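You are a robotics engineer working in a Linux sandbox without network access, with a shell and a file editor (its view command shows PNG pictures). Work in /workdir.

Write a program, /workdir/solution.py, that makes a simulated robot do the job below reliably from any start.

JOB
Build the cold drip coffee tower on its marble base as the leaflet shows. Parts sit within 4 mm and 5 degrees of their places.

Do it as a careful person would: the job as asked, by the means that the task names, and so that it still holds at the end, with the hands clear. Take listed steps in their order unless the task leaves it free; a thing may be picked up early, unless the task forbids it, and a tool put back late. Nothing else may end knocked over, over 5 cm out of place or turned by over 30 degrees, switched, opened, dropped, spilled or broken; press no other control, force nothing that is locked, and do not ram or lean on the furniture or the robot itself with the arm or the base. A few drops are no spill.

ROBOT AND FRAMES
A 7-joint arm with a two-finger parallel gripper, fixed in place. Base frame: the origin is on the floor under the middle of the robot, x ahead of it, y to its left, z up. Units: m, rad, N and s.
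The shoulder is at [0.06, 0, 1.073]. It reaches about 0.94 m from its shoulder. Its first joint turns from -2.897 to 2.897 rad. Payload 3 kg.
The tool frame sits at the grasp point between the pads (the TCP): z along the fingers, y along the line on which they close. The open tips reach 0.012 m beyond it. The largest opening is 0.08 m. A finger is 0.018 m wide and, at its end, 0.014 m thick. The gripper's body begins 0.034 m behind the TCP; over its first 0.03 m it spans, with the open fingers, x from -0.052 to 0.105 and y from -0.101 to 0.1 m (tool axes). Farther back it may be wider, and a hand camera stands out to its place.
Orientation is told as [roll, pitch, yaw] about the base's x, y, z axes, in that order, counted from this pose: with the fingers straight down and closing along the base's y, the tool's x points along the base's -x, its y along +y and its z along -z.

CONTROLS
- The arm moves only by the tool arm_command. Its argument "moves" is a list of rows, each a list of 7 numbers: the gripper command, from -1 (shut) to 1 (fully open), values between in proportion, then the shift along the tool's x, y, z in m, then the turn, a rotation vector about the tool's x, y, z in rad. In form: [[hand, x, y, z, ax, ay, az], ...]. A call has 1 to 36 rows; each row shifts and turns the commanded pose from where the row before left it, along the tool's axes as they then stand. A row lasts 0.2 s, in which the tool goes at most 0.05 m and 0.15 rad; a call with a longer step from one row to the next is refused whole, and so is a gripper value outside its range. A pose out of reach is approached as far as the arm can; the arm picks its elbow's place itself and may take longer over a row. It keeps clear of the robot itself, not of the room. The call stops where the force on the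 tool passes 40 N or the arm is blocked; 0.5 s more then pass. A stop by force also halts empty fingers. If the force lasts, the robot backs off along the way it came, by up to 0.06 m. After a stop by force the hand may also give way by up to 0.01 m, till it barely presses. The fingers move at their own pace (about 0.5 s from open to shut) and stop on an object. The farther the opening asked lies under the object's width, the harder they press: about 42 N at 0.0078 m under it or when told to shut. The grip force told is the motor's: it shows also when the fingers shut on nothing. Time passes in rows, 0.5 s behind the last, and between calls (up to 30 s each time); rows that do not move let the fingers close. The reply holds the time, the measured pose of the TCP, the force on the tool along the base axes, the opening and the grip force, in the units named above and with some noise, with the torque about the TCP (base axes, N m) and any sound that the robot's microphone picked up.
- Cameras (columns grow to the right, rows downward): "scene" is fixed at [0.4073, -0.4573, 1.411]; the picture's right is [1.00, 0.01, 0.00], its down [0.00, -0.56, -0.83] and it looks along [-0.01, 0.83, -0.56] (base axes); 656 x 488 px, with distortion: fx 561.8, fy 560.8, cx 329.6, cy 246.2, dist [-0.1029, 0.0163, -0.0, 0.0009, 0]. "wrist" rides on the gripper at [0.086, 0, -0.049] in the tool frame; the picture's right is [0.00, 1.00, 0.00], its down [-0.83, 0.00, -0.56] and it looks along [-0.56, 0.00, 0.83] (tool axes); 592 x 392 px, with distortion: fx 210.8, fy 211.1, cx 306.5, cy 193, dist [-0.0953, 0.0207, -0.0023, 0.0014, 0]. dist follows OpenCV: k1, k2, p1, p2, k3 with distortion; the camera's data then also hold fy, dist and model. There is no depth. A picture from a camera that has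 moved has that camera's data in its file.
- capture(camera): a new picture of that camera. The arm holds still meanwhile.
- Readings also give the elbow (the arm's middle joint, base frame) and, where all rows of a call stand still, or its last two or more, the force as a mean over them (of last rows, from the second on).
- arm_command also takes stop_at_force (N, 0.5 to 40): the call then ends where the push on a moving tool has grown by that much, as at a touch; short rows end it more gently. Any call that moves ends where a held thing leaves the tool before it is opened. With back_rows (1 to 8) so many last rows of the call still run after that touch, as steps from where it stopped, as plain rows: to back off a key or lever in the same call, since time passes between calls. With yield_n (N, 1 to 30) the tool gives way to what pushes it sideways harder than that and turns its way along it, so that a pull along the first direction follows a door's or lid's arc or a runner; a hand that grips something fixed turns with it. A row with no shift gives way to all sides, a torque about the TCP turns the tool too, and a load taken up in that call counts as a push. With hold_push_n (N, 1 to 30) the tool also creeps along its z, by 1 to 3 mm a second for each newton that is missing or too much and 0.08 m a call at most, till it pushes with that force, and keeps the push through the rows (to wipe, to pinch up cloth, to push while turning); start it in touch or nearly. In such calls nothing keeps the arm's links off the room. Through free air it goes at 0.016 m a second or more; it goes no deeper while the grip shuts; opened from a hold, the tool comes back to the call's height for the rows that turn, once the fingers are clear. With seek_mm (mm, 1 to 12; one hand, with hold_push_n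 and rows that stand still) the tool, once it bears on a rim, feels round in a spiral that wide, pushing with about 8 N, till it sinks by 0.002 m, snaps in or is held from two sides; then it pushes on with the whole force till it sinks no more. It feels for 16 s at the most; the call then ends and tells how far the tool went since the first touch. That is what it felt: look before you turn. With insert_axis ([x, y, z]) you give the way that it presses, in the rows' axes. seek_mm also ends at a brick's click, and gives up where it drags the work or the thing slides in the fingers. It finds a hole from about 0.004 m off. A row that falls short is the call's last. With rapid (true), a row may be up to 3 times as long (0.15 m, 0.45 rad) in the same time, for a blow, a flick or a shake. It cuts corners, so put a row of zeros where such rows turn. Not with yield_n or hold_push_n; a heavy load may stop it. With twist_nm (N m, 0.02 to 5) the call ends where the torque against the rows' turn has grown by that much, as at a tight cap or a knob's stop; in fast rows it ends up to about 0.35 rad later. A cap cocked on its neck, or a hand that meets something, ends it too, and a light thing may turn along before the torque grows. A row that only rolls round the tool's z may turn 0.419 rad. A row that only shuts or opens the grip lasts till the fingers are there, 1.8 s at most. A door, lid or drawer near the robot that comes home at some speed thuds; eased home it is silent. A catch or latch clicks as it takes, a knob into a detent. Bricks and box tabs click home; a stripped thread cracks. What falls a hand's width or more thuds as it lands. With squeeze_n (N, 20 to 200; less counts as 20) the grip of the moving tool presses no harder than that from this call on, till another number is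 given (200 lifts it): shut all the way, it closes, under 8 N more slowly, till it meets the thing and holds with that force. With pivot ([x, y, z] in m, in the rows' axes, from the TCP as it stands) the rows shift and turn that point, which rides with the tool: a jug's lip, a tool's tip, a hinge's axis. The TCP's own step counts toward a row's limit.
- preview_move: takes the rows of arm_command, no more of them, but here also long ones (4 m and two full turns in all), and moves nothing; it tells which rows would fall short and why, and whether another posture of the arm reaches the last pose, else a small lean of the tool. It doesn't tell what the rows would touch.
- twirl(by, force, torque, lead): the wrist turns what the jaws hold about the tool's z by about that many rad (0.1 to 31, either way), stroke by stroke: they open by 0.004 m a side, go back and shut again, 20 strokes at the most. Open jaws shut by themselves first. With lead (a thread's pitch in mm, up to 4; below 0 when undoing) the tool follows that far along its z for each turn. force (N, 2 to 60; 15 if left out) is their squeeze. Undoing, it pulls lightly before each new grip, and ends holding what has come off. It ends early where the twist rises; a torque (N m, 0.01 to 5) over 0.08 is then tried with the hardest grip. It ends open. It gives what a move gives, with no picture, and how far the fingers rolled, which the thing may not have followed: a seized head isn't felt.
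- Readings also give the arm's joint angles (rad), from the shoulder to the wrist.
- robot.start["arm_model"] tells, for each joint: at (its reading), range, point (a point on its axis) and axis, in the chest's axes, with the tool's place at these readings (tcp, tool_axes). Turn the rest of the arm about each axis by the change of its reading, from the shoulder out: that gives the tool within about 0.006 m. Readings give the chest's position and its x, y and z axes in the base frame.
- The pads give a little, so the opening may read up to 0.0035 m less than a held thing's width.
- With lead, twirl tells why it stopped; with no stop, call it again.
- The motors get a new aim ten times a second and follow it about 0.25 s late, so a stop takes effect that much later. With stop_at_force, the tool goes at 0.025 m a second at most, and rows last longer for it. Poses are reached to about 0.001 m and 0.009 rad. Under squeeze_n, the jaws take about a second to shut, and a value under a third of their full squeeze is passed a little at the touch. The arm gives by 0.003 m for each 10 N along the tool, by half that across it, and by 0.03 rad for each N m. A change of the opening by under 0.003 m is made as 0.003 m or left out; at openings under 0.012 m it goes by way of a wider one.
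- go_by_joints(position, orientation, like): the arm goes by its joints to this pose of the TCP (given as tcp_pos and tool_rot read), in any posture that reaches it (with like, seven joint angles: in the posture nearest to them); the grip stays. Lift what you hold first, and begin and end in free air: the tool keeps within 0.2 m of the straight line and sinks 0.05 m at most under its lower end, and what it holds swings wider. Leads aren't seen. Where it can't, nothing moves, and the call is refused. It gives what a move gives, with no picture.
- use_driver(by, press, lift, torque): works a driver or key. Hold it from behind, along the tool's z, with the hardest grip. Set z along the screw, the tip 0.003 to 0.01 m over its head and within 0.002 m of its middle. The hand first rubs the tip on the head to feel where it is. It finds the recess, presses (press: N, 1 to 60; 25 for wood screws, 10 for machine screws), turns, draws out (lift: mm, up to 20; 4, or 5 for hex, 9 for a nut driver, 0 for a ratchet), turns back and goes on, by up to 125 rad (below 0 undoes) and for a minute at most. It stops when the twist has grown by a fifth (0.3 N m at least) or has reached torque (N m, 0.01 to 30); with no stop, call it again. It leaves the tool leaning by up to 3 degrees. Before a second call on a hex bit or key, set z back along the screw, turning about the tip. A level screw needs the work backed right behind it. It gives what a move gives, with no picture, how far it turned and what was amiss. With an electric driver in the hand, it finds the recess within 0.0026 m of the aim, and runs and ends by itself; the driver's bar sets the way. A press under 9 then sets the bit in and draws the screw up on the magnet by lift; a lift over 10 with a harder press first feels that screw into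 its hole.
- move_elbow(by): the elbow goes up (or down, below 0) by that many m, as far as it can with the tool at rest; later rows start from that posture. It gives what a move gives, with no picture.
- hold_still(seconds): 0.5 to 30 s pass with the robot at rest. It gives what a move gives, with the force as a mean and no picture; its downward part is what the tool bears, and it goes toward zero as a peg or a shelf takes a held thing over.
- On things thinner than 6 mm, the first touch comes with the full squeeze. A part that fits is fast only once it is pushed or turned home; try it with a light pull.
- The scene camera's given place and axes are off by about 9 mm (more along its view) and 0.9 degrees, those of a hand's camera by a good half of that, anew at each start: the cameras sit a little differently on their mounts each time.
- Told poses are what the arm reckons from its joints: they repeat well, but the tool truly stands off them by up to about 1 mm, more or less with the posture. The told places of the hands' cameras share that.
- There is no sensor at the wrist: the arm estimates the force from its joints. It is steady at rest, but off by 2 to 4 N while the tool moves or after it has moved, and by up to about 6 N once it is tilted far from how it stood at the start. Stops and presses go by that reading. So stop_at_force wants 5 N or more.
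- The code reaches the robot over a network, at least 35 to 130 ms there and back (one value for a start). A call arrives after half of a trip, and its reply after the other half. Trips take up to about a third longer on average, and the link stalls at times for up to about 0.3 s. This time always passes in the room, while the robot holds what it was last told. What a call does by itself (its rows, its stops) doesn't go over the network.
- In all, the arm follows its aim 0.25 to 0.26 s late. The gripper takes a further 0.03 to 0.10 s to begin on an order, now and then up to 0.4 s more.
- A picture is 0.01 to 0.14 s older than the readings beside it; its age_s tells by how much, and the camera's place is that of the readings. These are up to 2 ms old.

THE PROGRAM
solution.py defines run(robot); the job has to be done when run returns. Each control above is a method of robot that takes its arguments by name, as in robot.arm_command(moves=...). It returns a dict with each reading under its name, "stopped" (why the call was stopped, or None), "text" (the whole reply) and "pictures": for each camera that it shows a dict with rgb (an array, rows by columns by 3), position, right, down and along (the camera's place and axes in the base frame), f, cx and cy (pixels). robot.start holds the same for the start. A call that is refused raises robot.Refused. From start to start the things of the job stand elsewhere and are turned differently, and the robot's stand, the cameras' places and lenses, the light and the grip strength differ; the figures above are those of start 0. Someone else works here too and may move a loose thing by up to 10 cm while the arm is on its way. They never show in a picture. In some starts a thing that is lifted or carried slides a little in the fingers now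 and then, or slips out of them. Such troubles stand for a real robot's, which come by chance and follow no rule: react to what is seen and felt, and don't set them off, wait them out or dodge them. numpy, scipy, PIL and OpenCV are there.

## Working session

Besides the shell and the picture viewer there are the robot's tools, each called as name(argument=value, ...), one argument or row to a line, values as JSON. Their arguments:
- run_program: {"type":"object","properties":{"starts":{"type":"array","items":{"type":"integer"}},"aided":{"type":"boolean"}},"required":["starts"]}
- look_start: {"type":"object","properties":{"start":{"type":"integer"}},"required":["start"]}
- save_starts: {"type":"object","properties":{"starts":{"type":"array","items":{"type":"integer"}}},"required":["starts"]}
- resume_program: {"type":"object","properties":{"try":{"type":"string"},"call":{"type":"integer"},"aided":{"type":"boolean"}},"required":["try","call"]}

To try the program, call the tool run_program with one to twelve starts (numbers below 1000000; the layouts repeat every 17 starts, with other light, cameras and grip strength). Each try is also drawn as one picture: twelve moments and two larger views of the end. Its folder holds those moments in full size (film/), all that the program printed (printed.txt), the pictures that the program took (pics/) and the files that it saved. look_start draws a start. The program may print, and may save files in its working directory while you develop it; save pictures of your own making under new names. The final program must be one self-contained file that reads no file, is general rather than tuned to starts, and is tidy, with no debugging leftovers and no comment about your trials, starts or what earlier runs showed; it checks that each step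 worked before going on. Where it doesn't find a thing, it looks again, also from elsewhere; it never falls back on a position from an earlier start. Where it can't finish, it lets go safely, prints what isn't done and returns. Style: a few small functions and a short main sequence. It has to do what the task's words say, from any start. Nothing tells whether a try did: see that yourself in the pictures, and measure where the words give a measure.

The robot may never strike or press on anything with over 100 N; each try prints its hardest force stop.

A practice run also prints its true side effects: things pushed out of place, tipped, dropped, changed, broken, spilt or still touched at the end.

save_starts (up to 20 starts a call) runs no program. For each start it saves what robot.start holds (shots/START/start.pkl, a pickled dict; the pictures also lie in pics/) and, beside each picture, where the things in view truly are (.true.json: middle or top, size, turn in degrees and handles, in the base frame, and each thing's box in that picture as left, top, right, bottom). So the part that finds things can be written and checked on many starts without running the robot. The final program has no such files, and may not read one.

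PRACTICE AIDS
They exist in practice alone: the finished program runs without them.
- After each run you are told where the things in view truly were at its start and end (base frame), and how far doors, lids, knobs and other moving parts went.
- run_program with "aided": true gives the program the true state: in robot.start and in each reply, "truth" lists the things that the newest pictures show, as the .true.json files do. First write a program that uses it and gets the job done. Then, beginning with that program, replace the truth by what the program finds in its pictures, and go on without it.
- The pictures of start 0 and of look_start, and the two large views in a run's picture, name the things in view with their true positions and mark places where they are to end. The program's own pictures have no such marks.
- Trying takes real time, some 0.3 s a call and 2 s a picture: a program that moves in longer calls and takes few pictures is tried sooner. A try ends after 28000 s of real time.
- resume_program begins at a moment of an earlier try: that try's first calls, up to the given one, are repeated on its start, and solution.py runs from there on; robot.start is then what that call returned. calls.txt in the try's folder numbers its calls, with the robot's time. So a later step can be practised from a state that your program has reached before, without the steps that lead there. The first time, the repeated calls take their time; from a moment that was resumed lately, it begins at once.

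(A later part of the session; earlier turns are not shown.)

View /workdir/tmp/a.png

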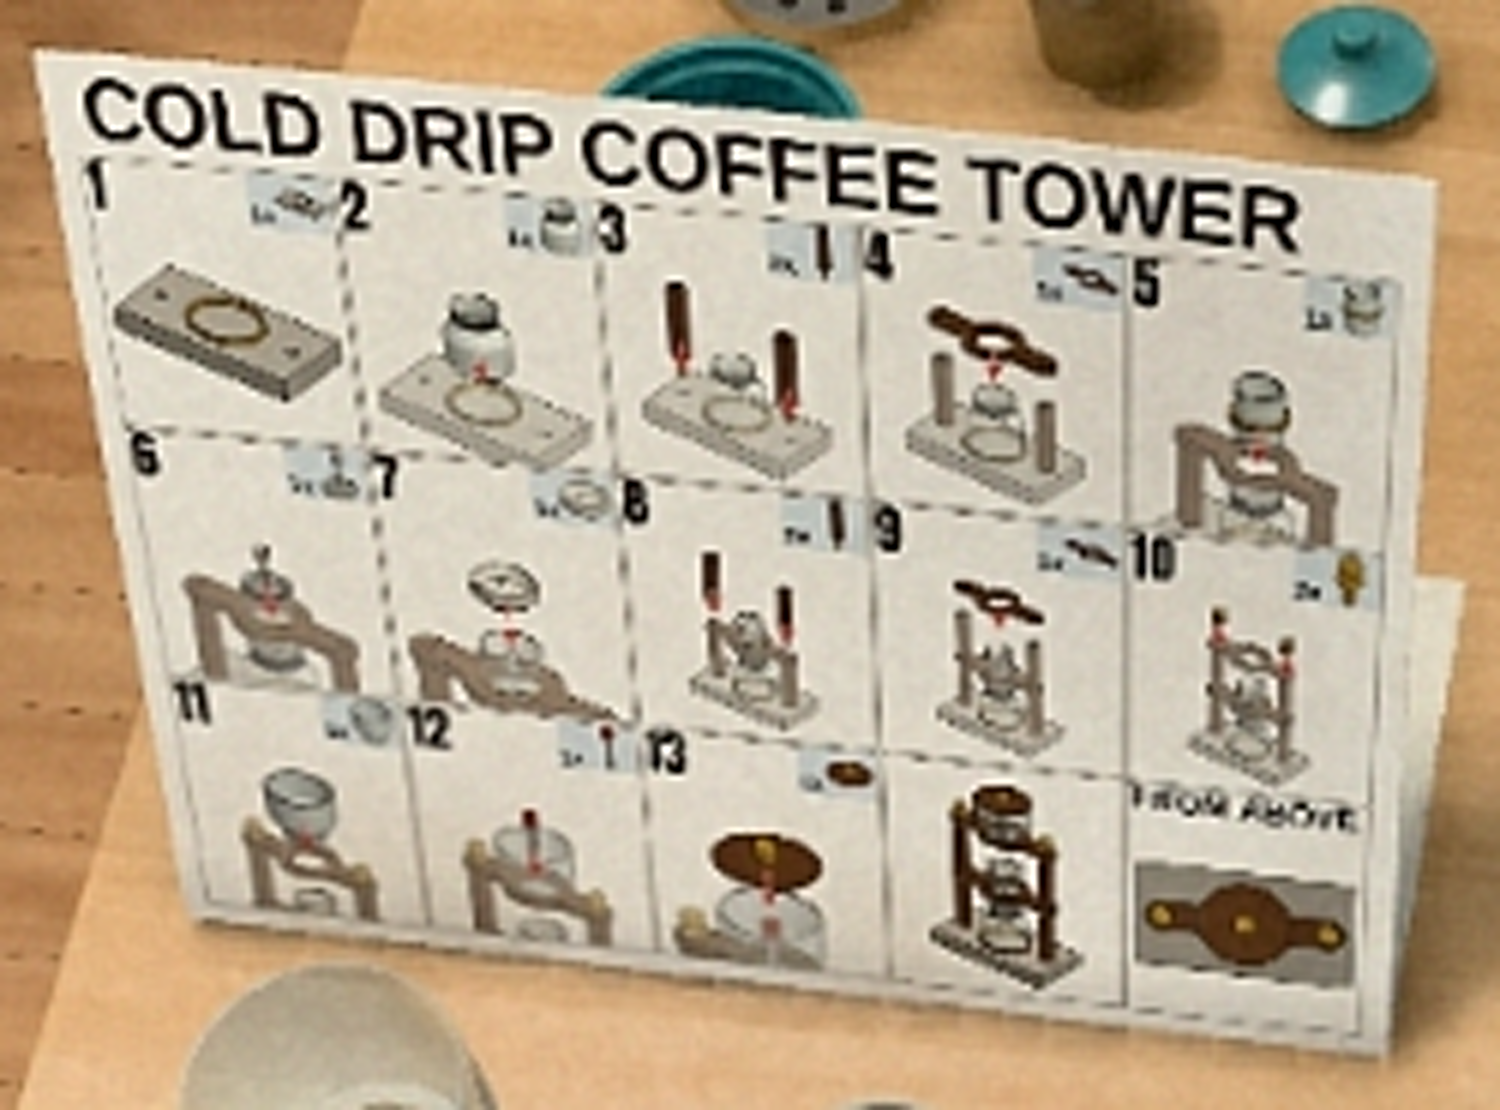

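look_start(
  start=7,
)

```text
clock: 0.0
tcp_pos: [-0.1211, 0.4891, 1.0868]
tool_rot: [0.0, 0.0, 0.0]
contact_force: [0.0, 0.0, 0.0]
ft_torque: [0.0, 0.0, 0.0]
gripper_width: 0.0801
grip_force: 0.0
joint angles: [1.134, -0.124, 0.766, 2.131, 0.098, 1.103, 1.852]
elbow: [0.0169, 0.042, 1.3939]
chest position: [-0.0, 0.0001, 1.0729]
chest axes: [[1.0, 0.0002, 0.0], [-0.0002, 1.0, 0.0], [0.0, 0.0, 1.0]]
pictures: runs/002_start7/pics/000_scene.png, runs/002_start7/pics/000_wrist.png
```

```bash
cd /workdir; python3 -c "
import cv2,numpy as np
ims=[cv2.imread(f'shots/{i}/pics/000_wrist.png') for i in (0,2,3,4,5,6,9,10,12)]
cv2.imwrite('tmp/a.png',np.vstack([np.hstack(ims[:3]),np.hstack(ims[3:6]),np.hstack(ims[6:])]))
"; ls -R runs | head
```

```text
runs:
002_start7

runs/002_start7:
pics

runs/002_start7/pics:
000_scene.json
000_scene.png
000_wrist.json
```

View /workdir/tmp/a.png

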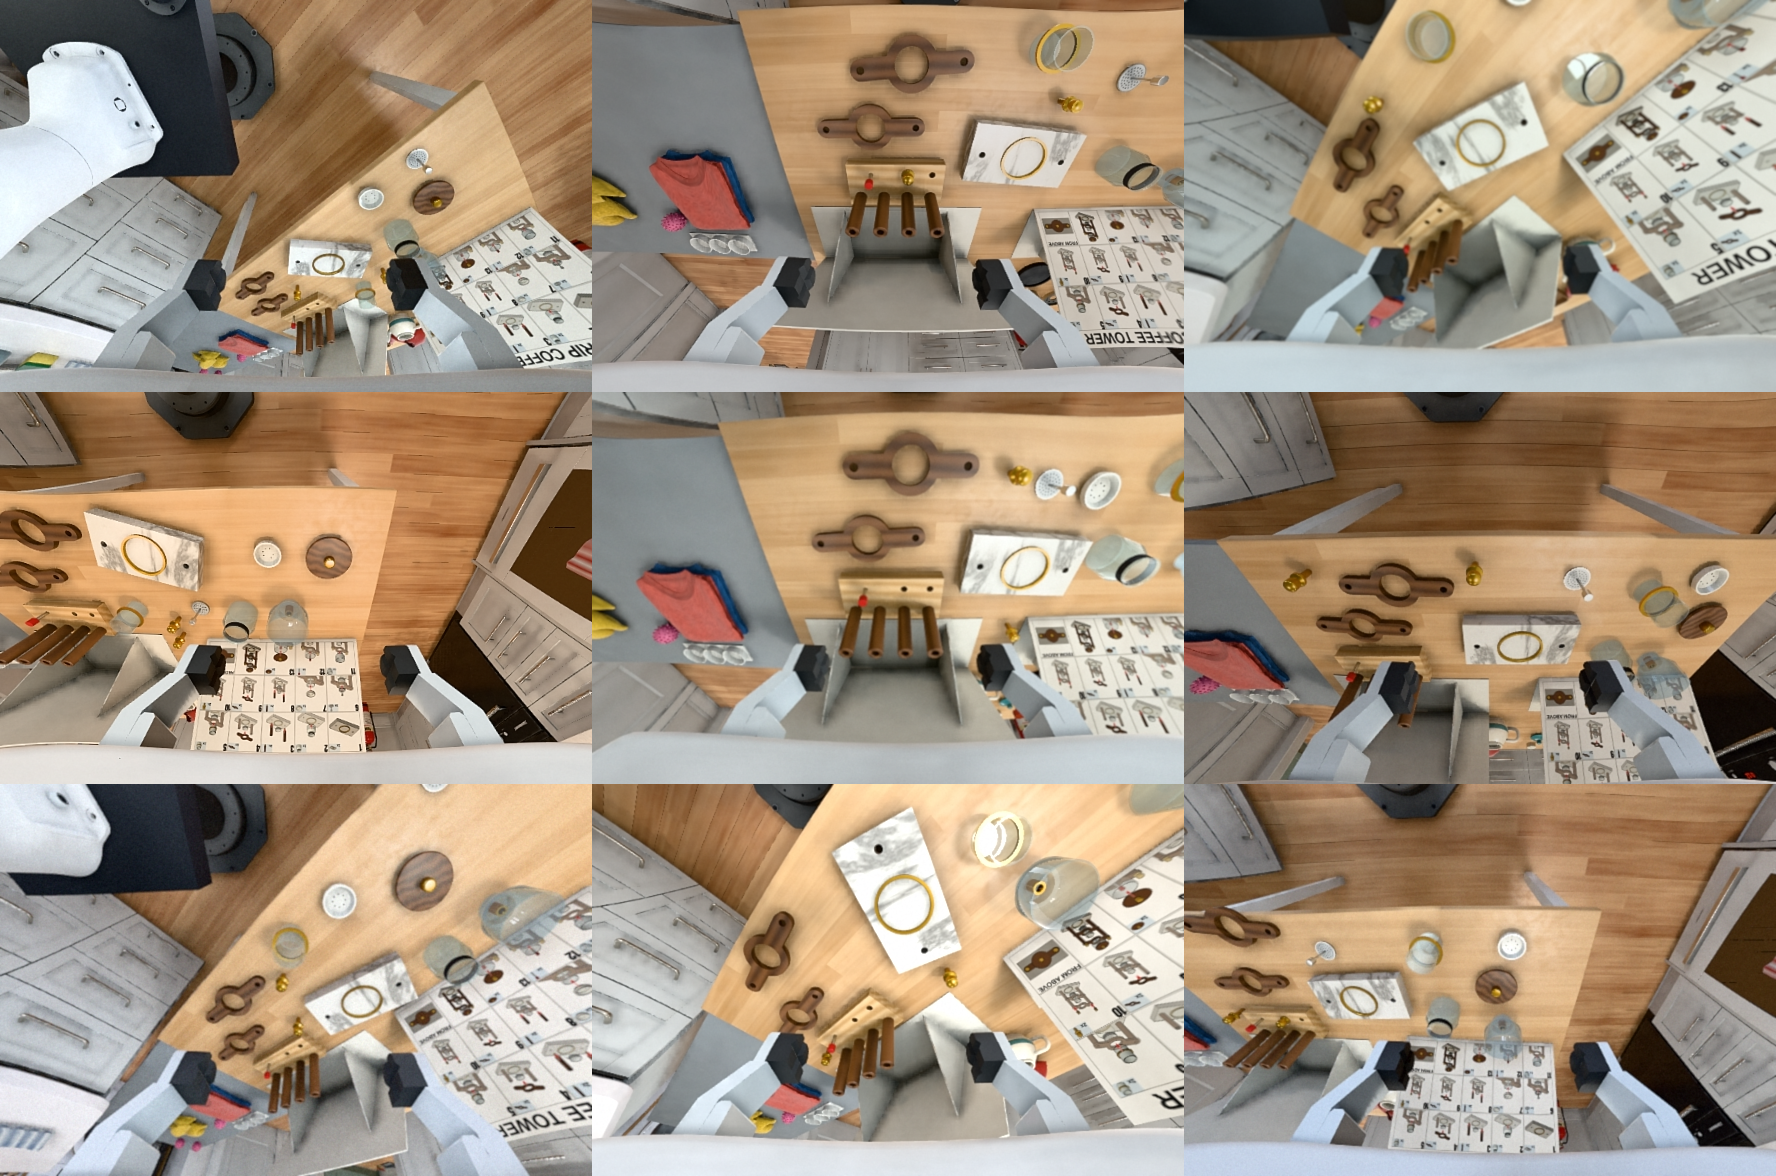

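View /workdir/runs/002_start7/pics/000_scene.png

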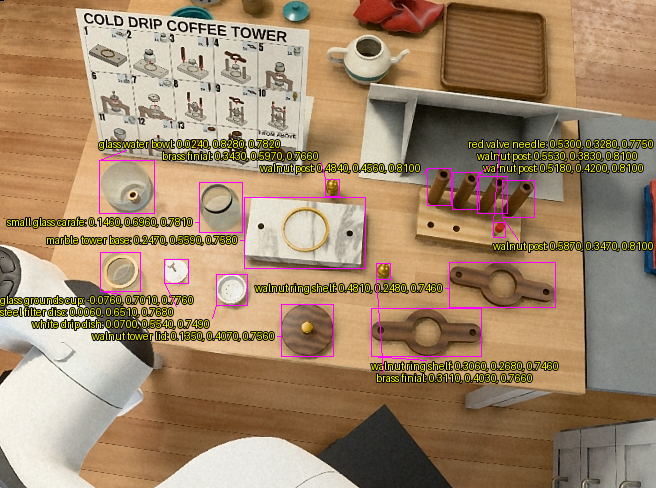

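```bash
cd /workdir; mkdir -p dev; cat > dev/lib.py <<'EOF'
import numpy as np, pickle, time
from scipy.spatial.transform import Rotation as Rot
np.set_printoptions(precision=4,suppress=True,linewidth=200)
R0=np.diag([-1.,1,-1])
def rpy2R(r): return Rot.from_euler('xyz',r).as_matrix()@R0
def R2rpy(R): return Rot.from_matrix(R@R0).as_euler('xyz')
def down(yaw,lean=0.): return rpy2R([0,-lean,yaw])
class Arm:
    def __init__(s,robot):
        s.r=robot; s.last=robot.start; s.g=1.0; s.shots=[]
    @property
    def p(s): return np.array(s.last['tcp_pos'])
    @property
    def R(s): return rpy2R(s.last['tool_rot'])
    def rows(s,p,R,step=0.045,turn=0.14):
        p0,Ra=s.p,s.R
        rv=Rot.from_matrix(Ra.T@R).as_rotvec()
        n=int(max(np.linalg.norm(p-p0)/step,np.linalg.norm(rv)/turn))+1
        out=[]
        for i in range(n):
            Ri=Ra@Rot.from_rotvec(rv*i/n).as_matrix()
            out.append([s.g,*(Ri.T@(p-p0)/n),*(rv/n)])
        return [[float(x) for x in r] for r in out]
    def go(s,p,R=None,step=0.045,**k):
        R=s.R if R is None else R
        rows=s.rows(np.array(p,float),R,step)
        while rows:
            s.last=s.r.arm_command(moves=rows[:36],**k); rows=rows[36:]
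            if s.last['stopped']: print('STOP',s.last['stopped']); break
        print('go',np.array(p),'err',(s.p-p)*1000,Rot.from_matrix(R.T@s.R).as_rotvec(),'t',s.last['clock'],'F',s.last['contact_force'],list(s.last['pictures']))
        return s.last
    def snap(s,tag,cam='wrist'):
        r=s.r.capture(camera=cam)
        s.shots.append((tag,r))
        return r
    def save(s): pickle.dump(s.shots,open('shots.pkl','wb'))
EOF
cat > solution.py <<'EOF'
import sys,os
sys.path.insert(0,'/workdir/dev')
print(os.getcwd(), os.path.exists('/workdir/dev/lib.py'))
from lib import *
def run(robot):
    a=Arm(robot)
    T=robot.start['truth']
    print(T)
    a.go([0.5,0.1,1.05],down(0))
    print(a.last['text']); print(a.last.keys())
    r=a.snap('a'); print(r['text']); print(r.keys())
    a.go([0.5,0.1,1.0],down(0))
    a.go([0.5,0.1,1.0],down(0))
    a.go([0.5,0.1,1.0],down(0))
    print(robot.preview_move(moves=[[1,-0.4,0,0,0,0,0]]))
    for y in (0.25,0.38,0.5):
        for z,x in ((0.93,0.68),(1.0,0.72)):
            a.go([x,y,z],down(0,0.2)); a.snap('leaf')
    a.save()
EOF
```

```text
(no output)
```

run_program(
  starts=[2],
  aided=true,
)

```text
start 2: the program ran to its end; ended at 12 s after 18 calls; force stops 0; side effects: none; picture: runs/003_start2/film.png
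truly, at the start (base frame, m): marble tower base middle [0.563, 0.122, 0.758], turned -94.0 degrees; walnut post middle [0.657, -0.055, 0.81], turned -90.0 degrees; walnut post middle [0.657, -0.105, 0.81], turned -90.0 degrees; walnut post middle [0.657, -0.155, 0.81], turned -90.0 degrees; walnut post middle [0.657, -0.205, 0.81], turned -90.0 degrees; walnut ring shelf middle [0.513, -0.177, 0.746], turned -89.0 degrees; brass finial middle [0.457, 0.176, 0.766], turned -62.0 degrees; walnut ring shelf middle [0.408, -0.104, 0.746], turned -85.0 degrees; brass finial middle [0.603, -0.105, 0.768], turned -90.0 degrees; small glass carafe middle [0.577, 0.354, 0.781], turned 77.0 degrees; glass grounds cup middle [0.378, 0.116, 0.776], turned -145.0 degrees; steel filter disc middle [0.413, 0.291, 0.768], turned -94.0 degrees; white drip dish middle [0.383, 0.439, 0.749], turned 166.0 degrees; glass water bowl middle [0.617, 0.529, 0.782], turned -146.0 degrees; red valve needle middle [0.603, -0.18, 0.775], turned -90.0 degrees; walnut tower lid middle [0.442, 0.558, 0.756], turned -81.0 degrees
truly, at the end (base frame, m): marble tower base middle [0.563, 0.122, 0.758], turned -94.0 degrees; walnut post middle [0.657, -0.055, 0.81], turned -90.0 degrees; walnut post middle [0.657, -0.105, 0.81], turned -90.0 degrees; walnut post middle [0.657, -0.155, 0.81], turned -90.0 degrees; walnut post middle [0.657, -0.205, 0.81], turned -90.0 degrees; walnut ring shelf middle [0.513, -0.177, 0.746], turned -89.0 degrees; brass finial middle [0.457, 0.176, 0.766], turned -62.0 degrees; walnut ring shelf middle [0.408, -0.104, 0.746], turned -85.0 degrees; brass finial middle [0.603, -0.105, 0.768], turned -90.0 degrees; small glass carafe middle [0.577, 0.354, 0.781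], turned 77.0 degrees; steel filter disc middle [0.413, 0.291, 0.768], turned -94.0 degrees; white drip dish middle [0.383, 0.439, 0.749], turned 166.0 degrees; glass water bowl middle [0.617, 0.529, 0.782], turned -146.0 degrees; red valve needle middle [0.603, -0.18, 0.775], turned -90.0 degrees; walnut tower lid middle [0.442, 0.558, 0.756], turned -81.0 degrees; coffee tower leaflet middle [0.803, 0.426, 0.873], turned -89.0 degrees
: 'walnut post', 'centre': [0.657, -0.155, 0.81], 'size': [0.026, 0.026, 0.136], 'yaw': -90.0, 'tilt': 0, 'foot_top_z': [0.742, 0.878]}, {'name': 'walnut post', 'centre': [0.657, -0.205, 0.81], 'size': [0.026, 0.026, 0.136], 'yaw': -90.0, 'tilt': 0, 'foot_top_z': [0.742, 0.878]}, {'name': 'walnut ring shelf', 'centre': [0.513, -0.177, 0.746], 'size': [0.204, 0.086, 0.012], 'yaw': -89.0, 'tilt': 0, 'foot_top_z': [0.74, 0.752]}, {'name': 'brass finial', 'centre': [0.457, 0.176, 0.766], 'size': [0.026, 0.026, 0.052], 'yaw': -62.0, 'tilt': 0, 'foot_top_z': [0.74, 0.792]}, {'name': 'walnut ring shelf', 'centre': [0.408, -0.104, 0.746], 'size': [0.204, 0.086, 0.012], 'yaw': -85.0, 'tilt': 0, 'foot_top_z': [0.74, 0.752]}, {'name': 'brass finial', 'centre': [0.603, -0.105, 0.768], 'size': [0.026, 0.026, 0.052], 'yaw': -90.0, 'tilt': 0, 'foot_top_z': [0.742, 0.794]}, {'name': 'small glass carafe', 'centre': [0.577, 0.354, 0.781], 'size': [0.078, 0.078, 0.082], 'yaw': 77.0, 'tilt': 0, 'foot_top_z': [0.74, 0.822]}, {'name': 'glass grounds cup', 'centre': [0.378, 0.116, 0.776], 'size': [0.065, 0.065, 0.072], 'yaw': -145.0, 'tilt': 0, 'foot_top_z': [0.74, 0.812]}, {'name': 'steel filter disc', 'centre': [0.413, 0.291, 0.768], 'size': [0.045, 0.045, 0.057], 'yaw': -94.0, 'tilt': 0, 'foot_top_z': [0.74, 0.797]}, {'name': 'white drip dish', 'centre': [0.383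, 0.439, 0.749], 'size': [0.056, 0.056, 0.018], 'yaw': 166.0, 'tilt': 0, 'foot_top_z': [0.74, 0.758]}, {'name': 'glass water bowl', 'centre': [0.617, 0.529, 0.782], 'size': [0.092, 0.092, 0.085], 'yaw': -146.0, 'tilt': 0, 'foot_top_z': [0.74, 0.825]}, {'name': 'red valve needle', 'centre': [0.603, -0.18, 0.775], 'size': [0.016, 0.016, 0.071], 'yaw': -90.0, 'tilt': 0, 'foot_top_z': [0.74, 0.811]}, {'name': 'walnut tower lid', 'centre': [0.442, 0.558, 0.756], 'size': [0.096, 0.096, 0.032], 'yaw': -81.0, 'tilt': 0, 'foot_top_z': [0.74, 0.772]}], 'pictures': {}}
go [0.68 0.25 0.93] err [ 0.2  0.9 -0.1] [ 0.004  0.01  -0.   ] t 6.0 F [0.1, -0.5, -0.6] []
go [0.72 0.25 1.  ] err [-1.  -0.6  1.1] [-0.007 -0.004 -0.   ] t 7.0 F [0.6, -0.6, -0.5] []
go [0.68 0.38 0.93] err [ 0.3 -0.2 -0.4] [ 0.0056 -0.003   0.0029] t 8.4 F [-0.1, -0.5, -0.7] []
go [0.72 0.38 1.  ] err [ 0.1 -0.1 -0.2] [-0.0038  0.006  -0.0088] t 9.4 F [0.6, -0.2, -1.5] []
go [0.68 0.5  0.93] err [ 0.9  1.  -0.2] [-0.003  -0.009   0.0049] t 11.1 F [1.2, -0.6, -0.2] []
go [0.72 0.5  1.  ] err [-0.2 -1.   0.4] [-0.001   0.003   0.0049] t 12.3 F [0.5, 0.6, -0.3] []
```

```bash
cd /workdir; ls runs/003_start2 runs/003_start2/*/; cut -c1-700 runs/003_start2/printed.txt; cat runs/003_start2/calls.txt | head -30
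```

```text
runs/003_start2:
calls.txt
film
film.png
pics
printed.txt
shots.pkl
solution.py

runs/003_start2/film/:
00_0s.png
01_0s.png
02_6s.png
03_6s.png
04_6s.png
05_6s.png
06_11s.png
07_11s.png
08_11s.png
09_11s.png
10_12s.png
11_12s.png

runs/003_start2/pics/:
000_scene.json
000_scene.png
000_wrist.json
000_wrist.png
002_wrist.json
002_wrist.png
009_wrist.json
009_wrist.png
011_wrist.json
011_wrist.png
013_wrist.json
013_wrist.png
015_wrist.json
015_wrist.png
018_wrist.json
018_wrist.png
020_wrist.json
020_wrist.png
/workdir/runs/003_start2 True
[{'name': 'marble tower base', 'centre': [0.563, 0.122, 0.758], 'size': [0.22, 0.12, 0.036], 'yaw': -94.0, 'tilt': 0, 'foot_top_z': [0.74, 0.776]}, {'name': 'walnut post', 'centre': [0.657, -0.055, 0.81], 'size': [0.026, 0.026, 0.136], 'yaw': -90.0, 'tilt': 0, 'foot_top_z': [0.742, 0.878]}, {'name': 'walnut post', 'centre': [0.657, -0.105, 0.81], 'size': [0.026, 0.026, 0.136], 'yaw': -90.0, 'tilt': 0, 'foot_top_z': [0.742, 0.878]}, {'name': 'walnut post', 'centre': [0.657, -0.155, 0.81], 'size': [0.026, 0.026, 0.136], 'yaw': -90.0, 'tilt': 0, 'foot_top_z': [0.742, 0.878]}, {'name': 'walnut post', 'centre': [0.657, -0.205, 0.81], 'size': [0.026, 0.026, 0.136], 'yaw': -90.0, 'tilt': 0, 'foot_t
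go [0.5  0.1  1.05] err [ 0.2  0.8 -0.1] [0.002 0.002 0.004] t 1.8 F [-0.4, -0.8, 0.3] []
clock: 1.8
tcp_pos: [0.5002, 0.1008, 1.0499]
tool_rot: [-0.002, 0.002, -0.004]
contact_force: [-0.4, -0.8, 0.3]
ft_torque: [0.03, -0.27, 0.2]
gripper_width: 0.08
grip_force: 0.0
joint angles: [-0.042, -0.271, 0.258, 2.416, 0.079, 0.991, 0.166]
elbow: [0.0529, 0.0211, 1.399]
joints allow a turn about the tool's z of: [2.618, -3.84]
chest position: [0.0002, 0.0, 1.073]
chest axes: [[1.0, 0.0, 0.0], [0.0, 1.0, 0.0], [0.0, 0.0, 1.0]]
dict_keys(['stopped', 'text', 'clock', 'tcp_pos', 'tool_rot', 'contact_force', 'ft_torque', 'gripper_width', 'grip_force', 'joint angles', 'elbow', "joints allow a turn about the tool's z of", 'chest position', 'chest axes', 'truth', 'pictures'])
taken
dict_keys(['stopped', 'text', 'taken', 'truth', 'pictures'])
go [0.5 0.1 1. ] err [ 0.  -0.5 -0.1] [ 0.     0.    -0.007] t 2.8 F [-0.4, 0.2, -1.1] []
go [0.5 0.1 1. ] err [0.5 0.1 0. ] [ 0.    -0.002  0.002] t 3.5 F [0.3, -0.6, -1.1] []
go [0.5 0.1 1. ] err [-0.9 -0.2  0.1] [ 0.    -0.002  0.002] t 4.2 F [0.8, 0.3, -1.3] []
{'stopped': None, 'text': 'would fall short: row 1 (row 1: the arm is stretched; short by 0.051 m and 0.0 rad; no clear posture reaches the last pose from here)', 'would fall short': 'row 1 (row 1: the arm is stretched; short by 0.051 m and 0.0 rad; no clear posture reaches the last pose from here)', 'truth': [{'name': 'marble tower base', 'centre': [0.563, 0.122, 0.758], 'size': [0.22, 0.12, 0.036], 'yaw': -94.0, 'tilt': 0, 'foot_top_z': [0.74, 0.776]}, {'name': 'walnut post', 'centre': [0.657, -0.055, 0.81], 'size': [0.026, 0.026, 0.136], 'yaw': -90.0, 'tilt': 0, 'foot_top_z': [0.742, 0.878]}, {'name': 'walnut post', 'centre': [0.657, -0.105, 0.81], 'size': [0.026, 0.026, 0.136], 'yaw':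 -9
go [0.68 0.25 0.93] err [ 0.2  0.9 -0.1] [ 0.004  0.01  -0.   ] t 6.0 F [0.1, -0.5, -0.6] []
go [0.72 0.25 1.  ] err [-1.  -0.6  1.1] [-0.007 -0.004 -0.   ] t 7.0 F [0.6, -0.6, -0.5] []
go [0.68 0.38 0.93] err [ 0.3 -0.2 -0.4] [ 0.0056 -0.003   0.0029] t 8.4 F [-0.1, -0.5, -0.7] []
go [0.72 0.38 1.  ] err [ 0.1 -0.1 -0.2] [-0.0038  0.006  -0.0088] t 9.4 F [0.6, -0.2, -1.5] []
go [0.68 0.5  0.93] err [ 0.9  1.  -0.2] [-0.003  -0.009   0.0049] t 11.1 F [1.2, -0.6, -0.2] []
go [0.72 0.5  1.  ] err [-0.2 -1.   0.4] [-0.001   0.003   0.0049] t 12.3 F [0.5, 0.6, -0.3] []
1 1.8 s arm_command
2 1.8 s capture
3 2.8 s arm_command
4 3.5 s arm_command
5 4.2 s arm_command
6 4.3 s preview_move
7 6.0 s arm_command
8 6.0 s capture
9 7.0 s arm_command
10 7.0 s capture
11 8.4 s arm_command
12 8.4 s capture
13 9.4 s arm_command
14 9.4 s capture
15 11.1 s arm_command
16 11.2 s capture
17 12.3 s arm_command
18 12.3 s capture
```

View /workdir/runs/003_start2/film.png

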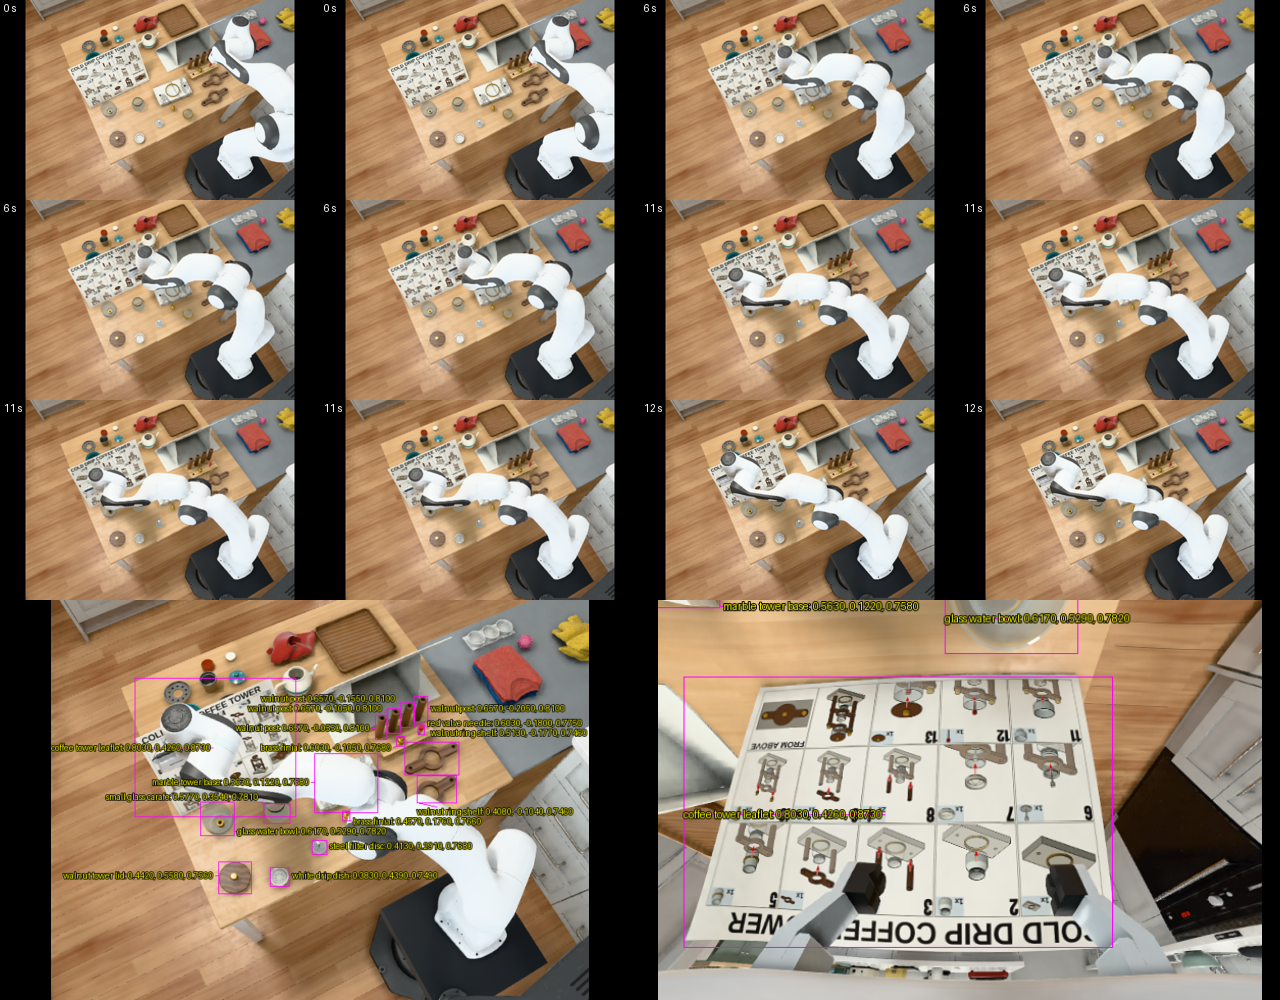

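```bash
cd /workdir; python3 -c "
import cv2,numpy as np
ims=[cv2.resize(cv2.imread(f'runs/003_start2/pics/{i:03d}_wrist.png')[::-1,::-1],None,fx=1.7,fy=1.7,interpolation=cv2.INTER_CUBIC) for i in (9,13,15,18)]
cv2.imwrite('tmp/a.png',np.vstack([np.hstack(ims[:2]),np.hstack(ims[2:])]))
"; python3 -c "
import pickle
s=pickle.load(open('runs/003_start2/shots.pkl','rb'))
for t,r in s:
    p=r['pictures']['wrist']; print({k:v for k,v in p.items() if k!='rgb'})
print(r['truth'][-1])
"
```

```text
{'position': array([0.4146, 0.1011, 1.097 ]), 'right': array([ 0.004 ,  1.    , -0.0014]), 'down': array([ 0.8273, -0.0026,  0.5618]), 'along': array([ 0.5618, -0.0034, -0.8273]), 'f': 210.8, 'cx': 306.5, 'cy': 193.0, 'fy': 211.1, 'dist': array([-0.0953,  0.0207, -0.0023,  0.0014,  0.    ]), 'model': 'radial', 'age_s': 0.05}
{'position': array([0.5867, 0.251 , 0.9598]), 'right': array([ 9.0e-04,  1.0e+00, -3.2e-03]), 'down': array([0.7046, 0.0016, 0.7096]), 'along': array([ 0.7096, -0.0028, -0.7046]), 'f': 210.8, 'cx': 306.5, 'cy': 193.0, 'fy': 211.1, 'dist': array([-0.0953,  0.0207, -0.0023,  0.0014,  0.    ]), 'model': 'radial', 'age_s': 0.047}
{'position': array([0.6253, 0.249 , 1.0292]), 'right': array([2.0e-04, 1.0e+00, 6.6e-03]), 'down': array([ 0.695, -0.005,  0.719]), 'along': array([ 0.719 ,  0.0044, -0.695 ]), 'f': 210.8, 'cx': 306.5, 'cy': 193.0, 'fy': 211.1, 'dist': array([-0.0953,  0.0207, -0.0023,  0.0014,  0.    ]), 'model': 'radial', 'age_s': 0.032}
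{'position': array([0.5866, 0.3803, 0.9581]), 'right': array([ 0.0037,  1.    , -0.0044]), 'down': array([6.97e-01, 7.00e-04, 7.17e-01]), 'along': array([ 0.717 , -0.0057, -0.697 ]), 'f': 210.8, 'cx': 306.5, 'cy': 193.0, 'fy': 211.1, 'dist': array([-0.0953,  0.0207, -0.0023,  0.0014,  0.    ]), 'model': 'radial', 'age_s': 0.049}
{'position': array([0.6269, 0.379 , 1.029 ]), 'right': array([-0.0077,  1.    ,  0.0016]), 'down': array([0.7025, 0.0043, 0.7117]), 'along': array([ 0.7116,  0.0066, -0.7025]), 'f': 210.8, 'cx': 306.5, 'cy': 193.0, 'fy': 211.1, 'dist': array([-0.0953,  0.0207, -0.0023,  0.0014,  0.    ]), 'model': 'radial', 'age_s': 0.034}
{'position': array([0.5871, 0.5012, 0.958 ]), 'right': array([0.0053, 1.    , 0.0038]), 'down': array([ 0.6914, -0.0065,  0.7224]), 'along': array([ 0.7224, -0.0013, -0.6915]), 'f': 210.8, 'cx': 306.5, 'cy': 193.0, 'fy': 211.1, 'dist': array([-0.0953,  0.0207, -0.0023,  0.0014,  0.    ]), 'model': 'radial', 'age_s': 0.033}
{'position': array([0.6265, 0.4993, 1.0294]), 'right': array([0.0048, 1.    , 0.0018]), 'down': array([ 0.7007, -0.0047,  0.7134]), 'along': array([ 0.7134, -0.0022, -0.7007]), 'f': 210.8, 'cx': 306.5, 'cy': 193.0, 'fy': 211.1, 'dist': array([-0.0953,  0.0207, -0.0023,  0.0014,  0.    ]), 'model': 'radial', 'age_s': 0.031}
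{'name': 'walnut tower lid', 'centre': [0.442, 0.558, 0.756], 'size': [0.096, 0.096, 0.032], 'yaw': -81.0, 'tilt': 0, 'foot_top_z': [0.74, 0.772]}
```

View /workdir/tmp/a.png

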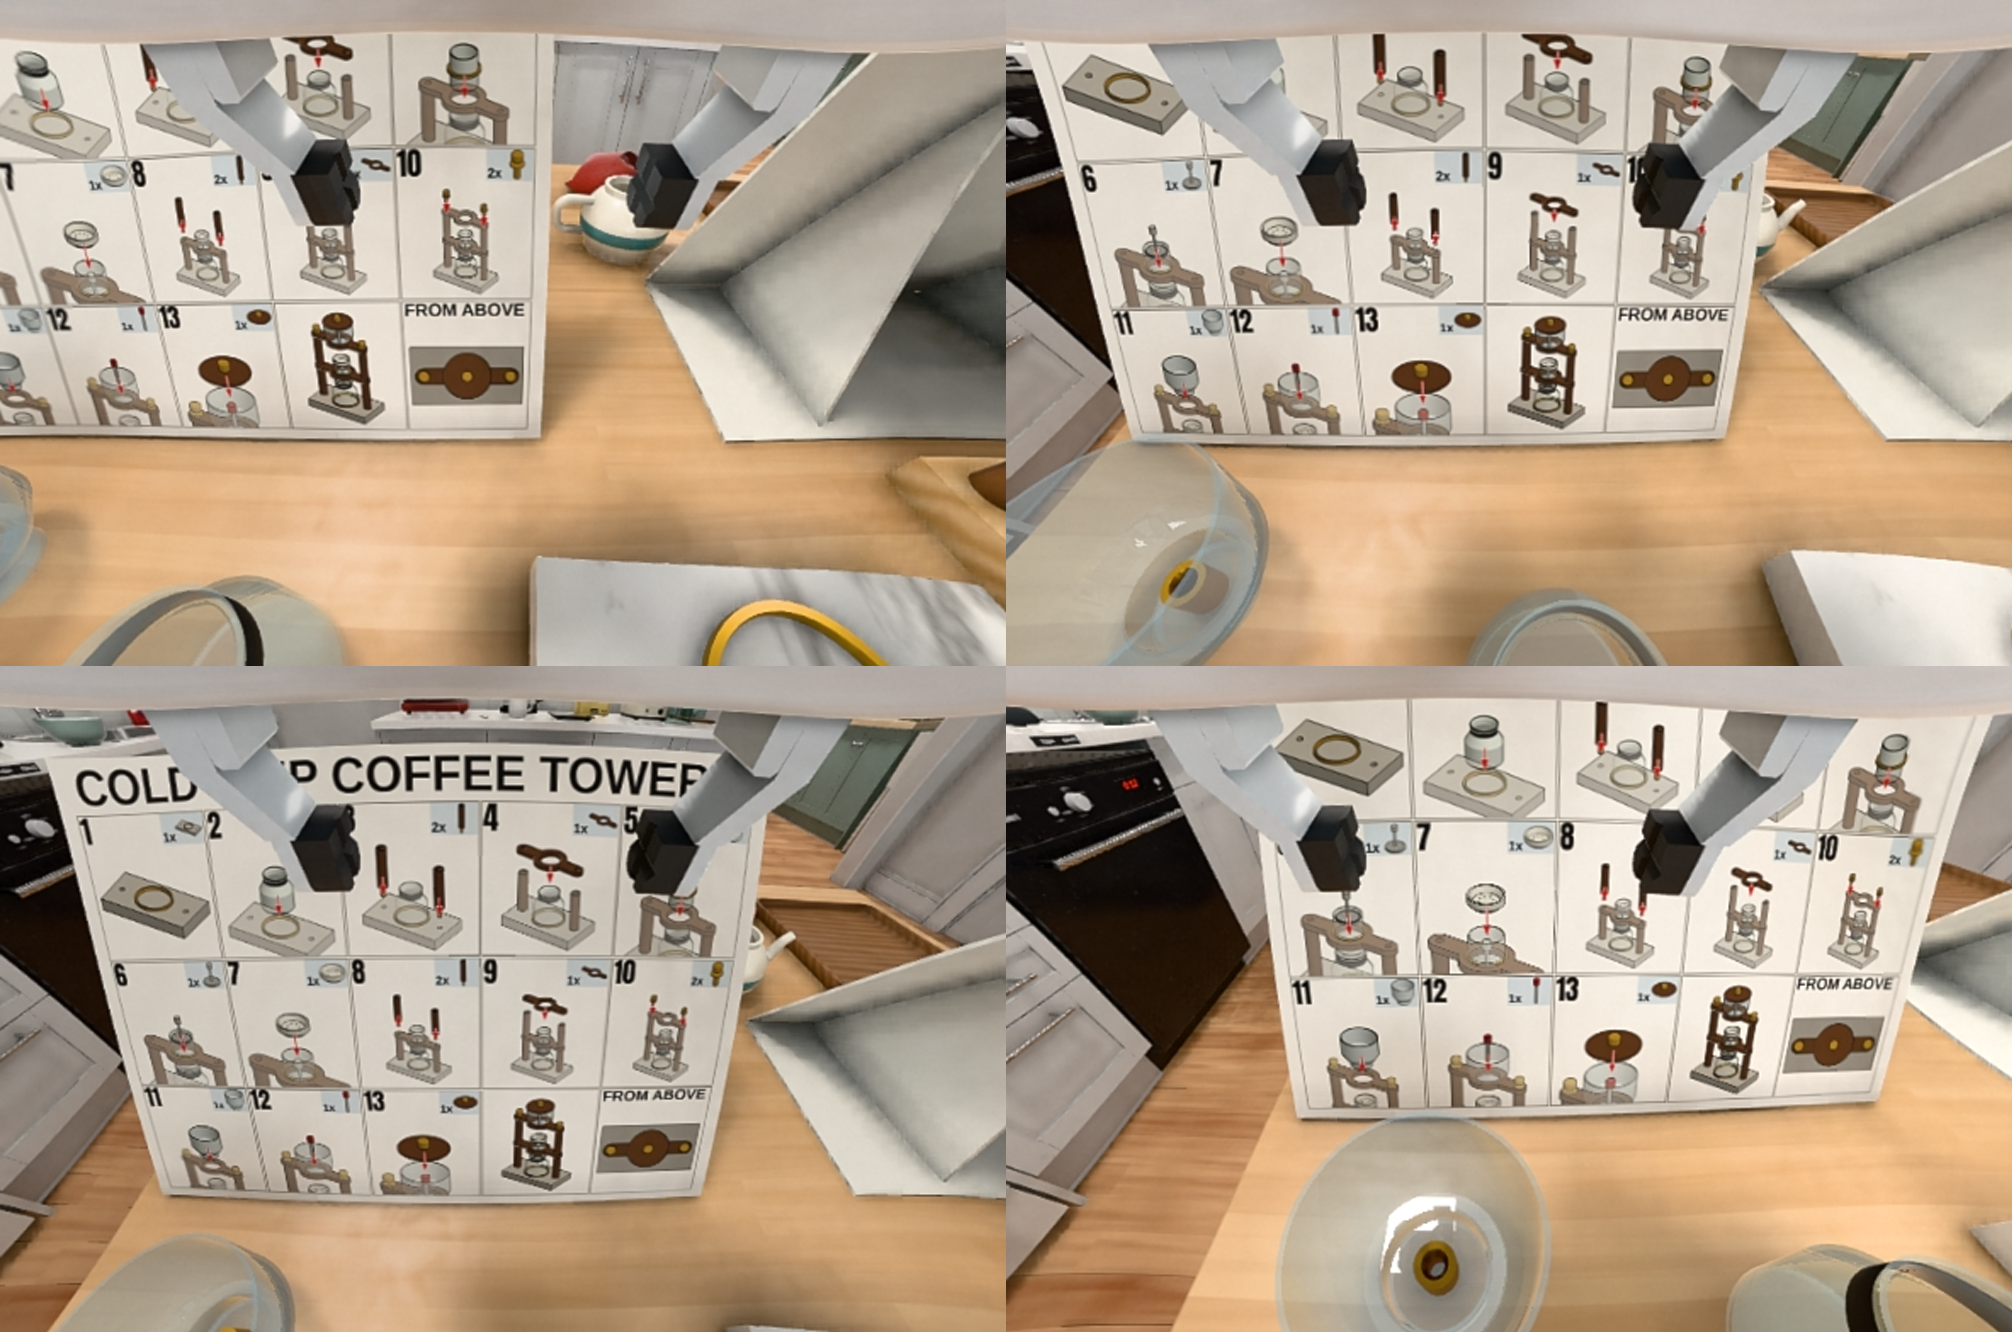

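```bash
cd /workdir; cat > solution.py <<'EOF'
import sys,os
sys.path.insert(0,'/workdir/dev')
from lib import *
def run(robot):
    a=Arm(robot)
    T={}
    for t in robot.start['truth']: T.setdefault(t['name'].split()[-1],[]).append(np.array(t['centre']))
    a.go([0.5,0.1,1.0],down(0))
    def z(rows,**k):
        a.last=robot.arm_command(moves=rows,**k); print(rows[0],len(rows),a.last['tcp_pos'],a.last['tool_rot'],a.last['contact_force'],a.last['clock'],a.last['gripper_width'])
    for i in range(3): z([[1,0,0,0,0,0,0]])
    z([[1,0,0,0,0,0,0]]*5)
    for i in range(6): z([[1,0.0003,0,0,0,0,0]])
    for i in range(6): z([[1,-0.0003,0,0,0,0,0]])
    for i in range(4): z([[1,0,0.001,0,0,0,0]])
    for i in range(4): z([[1,0,-0.001,0,0,0,0]])
    for i in range(3):
        z([[1,0,0,0.04,0,0,0]]); z([[1,0,0,-0.04,0,0,0]])
    for i in range(3):
        z([[1,0,0,0.004,0,0,0]]*10); z([[1,0,0,-0.004,0,0,0]]*10)
    for i in range(4): z([[1,0,0,0,0.002,0,0]])
    for i in range(4): z([[1,0,0,0,0,0,0.002]])
    for g in (0.5,0,-0.5,-1,1):
        z([[g,0,0,0,0,0,0]]); a.snap('grip')
    for p,yaw,lean in (([0.5,0.1,0.95],0,0),([0.5,0.1,0.95],0.8,0),([0.5,0.1,0.95],1.6,0),([0.5,0.1,0.95],-0.8,0),([0.5,0.1,0.95],-1.6,0),([0.5,0.1,0.95],0,0.35),([0.6,0.1,0.95],0,-0.35),([0.55,0.3,0.95],0,0),([0.55,-0.1,0.95],0,0),([0.5,0.1,0.85],0,0)):
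        a.go(p,down(yaw,lean)); a.snap('cal')
    a.save()
EOF
```

```text
(no output)
```

run_program(
  starts=[2],
  aided=true,
)

```text
start 2: the program ran to its end; ended at 73 s after 75 calls; force stops 0; side effects: none; picture: runs/004_start2/film.png
truly, at the start (base frame, m): marble tower base middle [0.563, 0.122, 0.758], turned -94.0 degrees; walnut post middle [0.657, -0.055, 0.81], turned -90.0 degrees; walnut post middle [0.657, -0.105, 0.81], turned -90.0 degrees; walnut post middle [0.657, -0.155, 0.81], turned -90.0 degrees; walnut post middle [0.657, -0.205, 0.81], turned -90.0 degrees; walnut ring shelf middle [0.513, -0.177, 0.746], turned -89.0 degrees; brass finial middle [0.457, 0.176, 0.766], turned -62.0 degrees; walnut ring shelf middle [0.408, -0.104, 0.746], turned -85.0 degrees; brass finial middle [0.603, -0.105, 0.768], turned -90.0 degrees; small glass carafe middle [0.577, 0.354, 0.781], turned 77.0 degrees; glass grounds cup middle [0.378, 0.116, 0.776], turned -145.0 degrees; steel filter disc middle [0.413, 0.291, 0.768], turned -94.0 degrees; white drip dish middle [0.383, 0.439, 0.749], turned 166.0 degrees; glass water bowl middle [0.617, 0.529, 0.782], turned -146.0 degrees; red valve needle middle [0.603, -0.18, 0.775], turned -90.0 degrees; walnut tower lid middle [0.442, 0.558, 0.756], turned -81.0 degrees
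truly, at the end (base frame, m): marble tower base middle [0.563, 0.122, 0.758], turned -94.0 degrees; walnut post middle [0.657, -0.055, 0.81], turned -90.0 degrees; walnut post middle [0.657, -0.105, 0.81], turned -90.0 degrees; walnut post middle [0.657, -0.155, 0.81], turned -90.0 degrees; walnut post middle [0.657, -0.205, 0.81], turned -90.0 degrees; walnut ring shelf middle [0.513, -0.177, 0.746], turned -89.0 degrees; brass finial middle [0.457, 0.176, 0.766], turned -62.0 degrees; walnut ring shelf middle [0.408, -0.104, 0.746], turned -85.0 degrees; brass finial middle [0.603, -0.105, 0.768], turned -90.0 degrees; small glass carafe middle [0.577, 0.354, 0.781], turned 77.0 degrees; glass grounds cup middle [0.378, 0.116, 0.776], turned -145.0 degrees; steel filter disc middle [0.413, 0.291, 0.768], turned -94.0 degrees; white drip dish middle [0.383, 0.439, 0.749], turned 166.0 degrees; glass water bowl middle [0.617, 0.529, 0.782], turned -146.0 degrees; red valve needle middle [0.603, -0.18, 0.775], turned -90.0 degrees; walnut tower lid middle [0.442, 0.558, 0.756], turned -81.0 degrees
-0.6, 0.6, -0.8] 35.2 0.08
[1, 0, 0, 0.004, 0, 0, 0] 10 [0.5, 0.1007, 0.9601] [0.0, 0.002, -0.002] [0.6, 0.0, 0.8] 37.9 0.08
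[1, 0, 0, -0.004, 0, 0, 0] 10 [0.4998, 0.1006, 1.0007] [0.0, 0.0, -0.002] [1.2, 0.5, -0.3] 40.5 0.08
[1, 0, 0, 0, 0.002, 0, 0] 1 [0.4998, 0.1006, 1.0004] [0.0, 0.0, -0.002] [1.3, 0.5, -0.3] 41.2 0.08
[1, 0, 0, 0, 0.002, 0, 0] 1 [0.4998, 0.1006, 1.0004] [0.0, 0.0, -0.002] [1.3, 0.6, -0.4] 42.0 0.08
[1, 0, 0, 0, 0.002, 0, 0] 1 [0.4998, 0.1006, 1.0005] [0.0, 0.0, -0.002] [1.2, 0.6, -0.4] 42.7 0.08
[1, 0, 0, 0, 0.002, 0, 0] 1 [0.4997, 0.1007, 1.0003] [-0.007, 0.005, -0.002] [0.5, 0.4, -0.8] 43.4 0.08
[1, 0, 0, 0, 0, 0, 0.002] 1 [0.4999, 0.1007, 1.0005] [-0.007, 0.004, -0.002] [0.5, 0.3, -0.6] 44.2 0.08
[1, 0, 0, 0, 0, 0, 0.002] 1 [0.4999, 0.1007, 1.0005] [-0.007, 0.004, -0.002] [0.5, 0.2, -0.7] 44.9 0.08
[1, 0, 0, 0, 0, 0, 0.002] 1 [0.4999, 0.1007, 1.0005] [-0.007, 0.004, -0.002] [0.7, 0.3, -0.7] 45.6 0.08
[1, 0, 0, 0, 0, 0, 0.002] 1 [0.4999, 0.1007, 1.0004] [-0.007, 0.004, -0.002] [0.6, 0.3, -0.7] 46.4 0.08
[0.5, 0, 0, 0, 0, 0, 0] 1 [0.4999, 0.1007, 1.0004] [-0.007, 0.005, -0.011] [0.0, -0.4, -0.9] 47.3 0.0601
[0, 0, 0, 0, 0, 0, 0] 1 [0.4999, 0.1007, 1.0004] [-0.007, 0.005, -0.011] [0.0, -0.4, -1.0] 48.3 0.0402
[-0.5, 0, 0, 0, 0, 0, 0] 1 [0.4999, 0.1007, 1.0004] [-0.007, 0.005, -0.011] [0.0, -0.4, -0.9] 49.3 0.0199
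[-1, 0, 0, 0, 0, 0, 0] 1 [0.4999, 0.1007, 1.0004] [-0.007, 0.005, -0.011] [0.0, -0.5, -0.9] 50.3 0.0
[1, 0, 0, 0, 0, 0, 0] 1 [0.4999, 0.1007, 1.0004] [-0.007, 0.005, -0.011] [0.0, -0.4, -0.8] 51.5 0.08
go [0.5  0.1  0.95] err [ 0.4 -0.4 -0.1] [ 0.004 -0.004 -0.007] t 52.6 F [-1.3, -0.3, -0.1] []
go [0.5  0.1  0.95] err [ 0.4 -0.2  0. ] [-0.003 -0.     0.003] t 54.4 F [0.0, -1.5, 0.2] []
go [0.5  0.1  0.95] err [-0.5  0.2 -0.3] [ 0.001 -0.    -0.002] t 56.2 F [1.3, -0.7, -1.6] []
go [0.5  0.1  0.95] err [-0.9  0.1  0.2] [-0.003 -0.002  0.006] t 60.4 F [1.2, -0.5, 0.0] []
go [0.5  0.1  0.95] err [-0.2  0.2  0.2] [ 0.002 -0.    -0.001] t 62.2 F [0.0, -1.0, 0.3] []
go [0.5  0.1  0.95] err [ 0.   0.4 -0.2] [-0.0034  0.001  -0.0066] t 65.2 F [0.6, 0.1, -1.2] []
go [0.6  0.1  0.95] err [ 0.5 -0.3  1. ] [ 0.0033 -0.004   0.0047] t 66.8 F [-0.5, -0.7, 0.7] []
go [0.55 0.3  0.95] err [ 0.2 -0.4  1.1] [-0.004 -0.002  0.003] t 68.4 F [1.1, -1.9, -1.3] []
go [ 0.55 -0.1   0.95] err [ 0.8 -0.6 -1. ] [-0.004  0.004 -0.002] t 70.9 F [0.2, 0.7, 0.5] []
go [0.5  0.1  0.85] err [ 0.   0.  -1.1] [0.004 0.004 0.002] t 72.7 F [1.3, -0.4, -0.1] []
```

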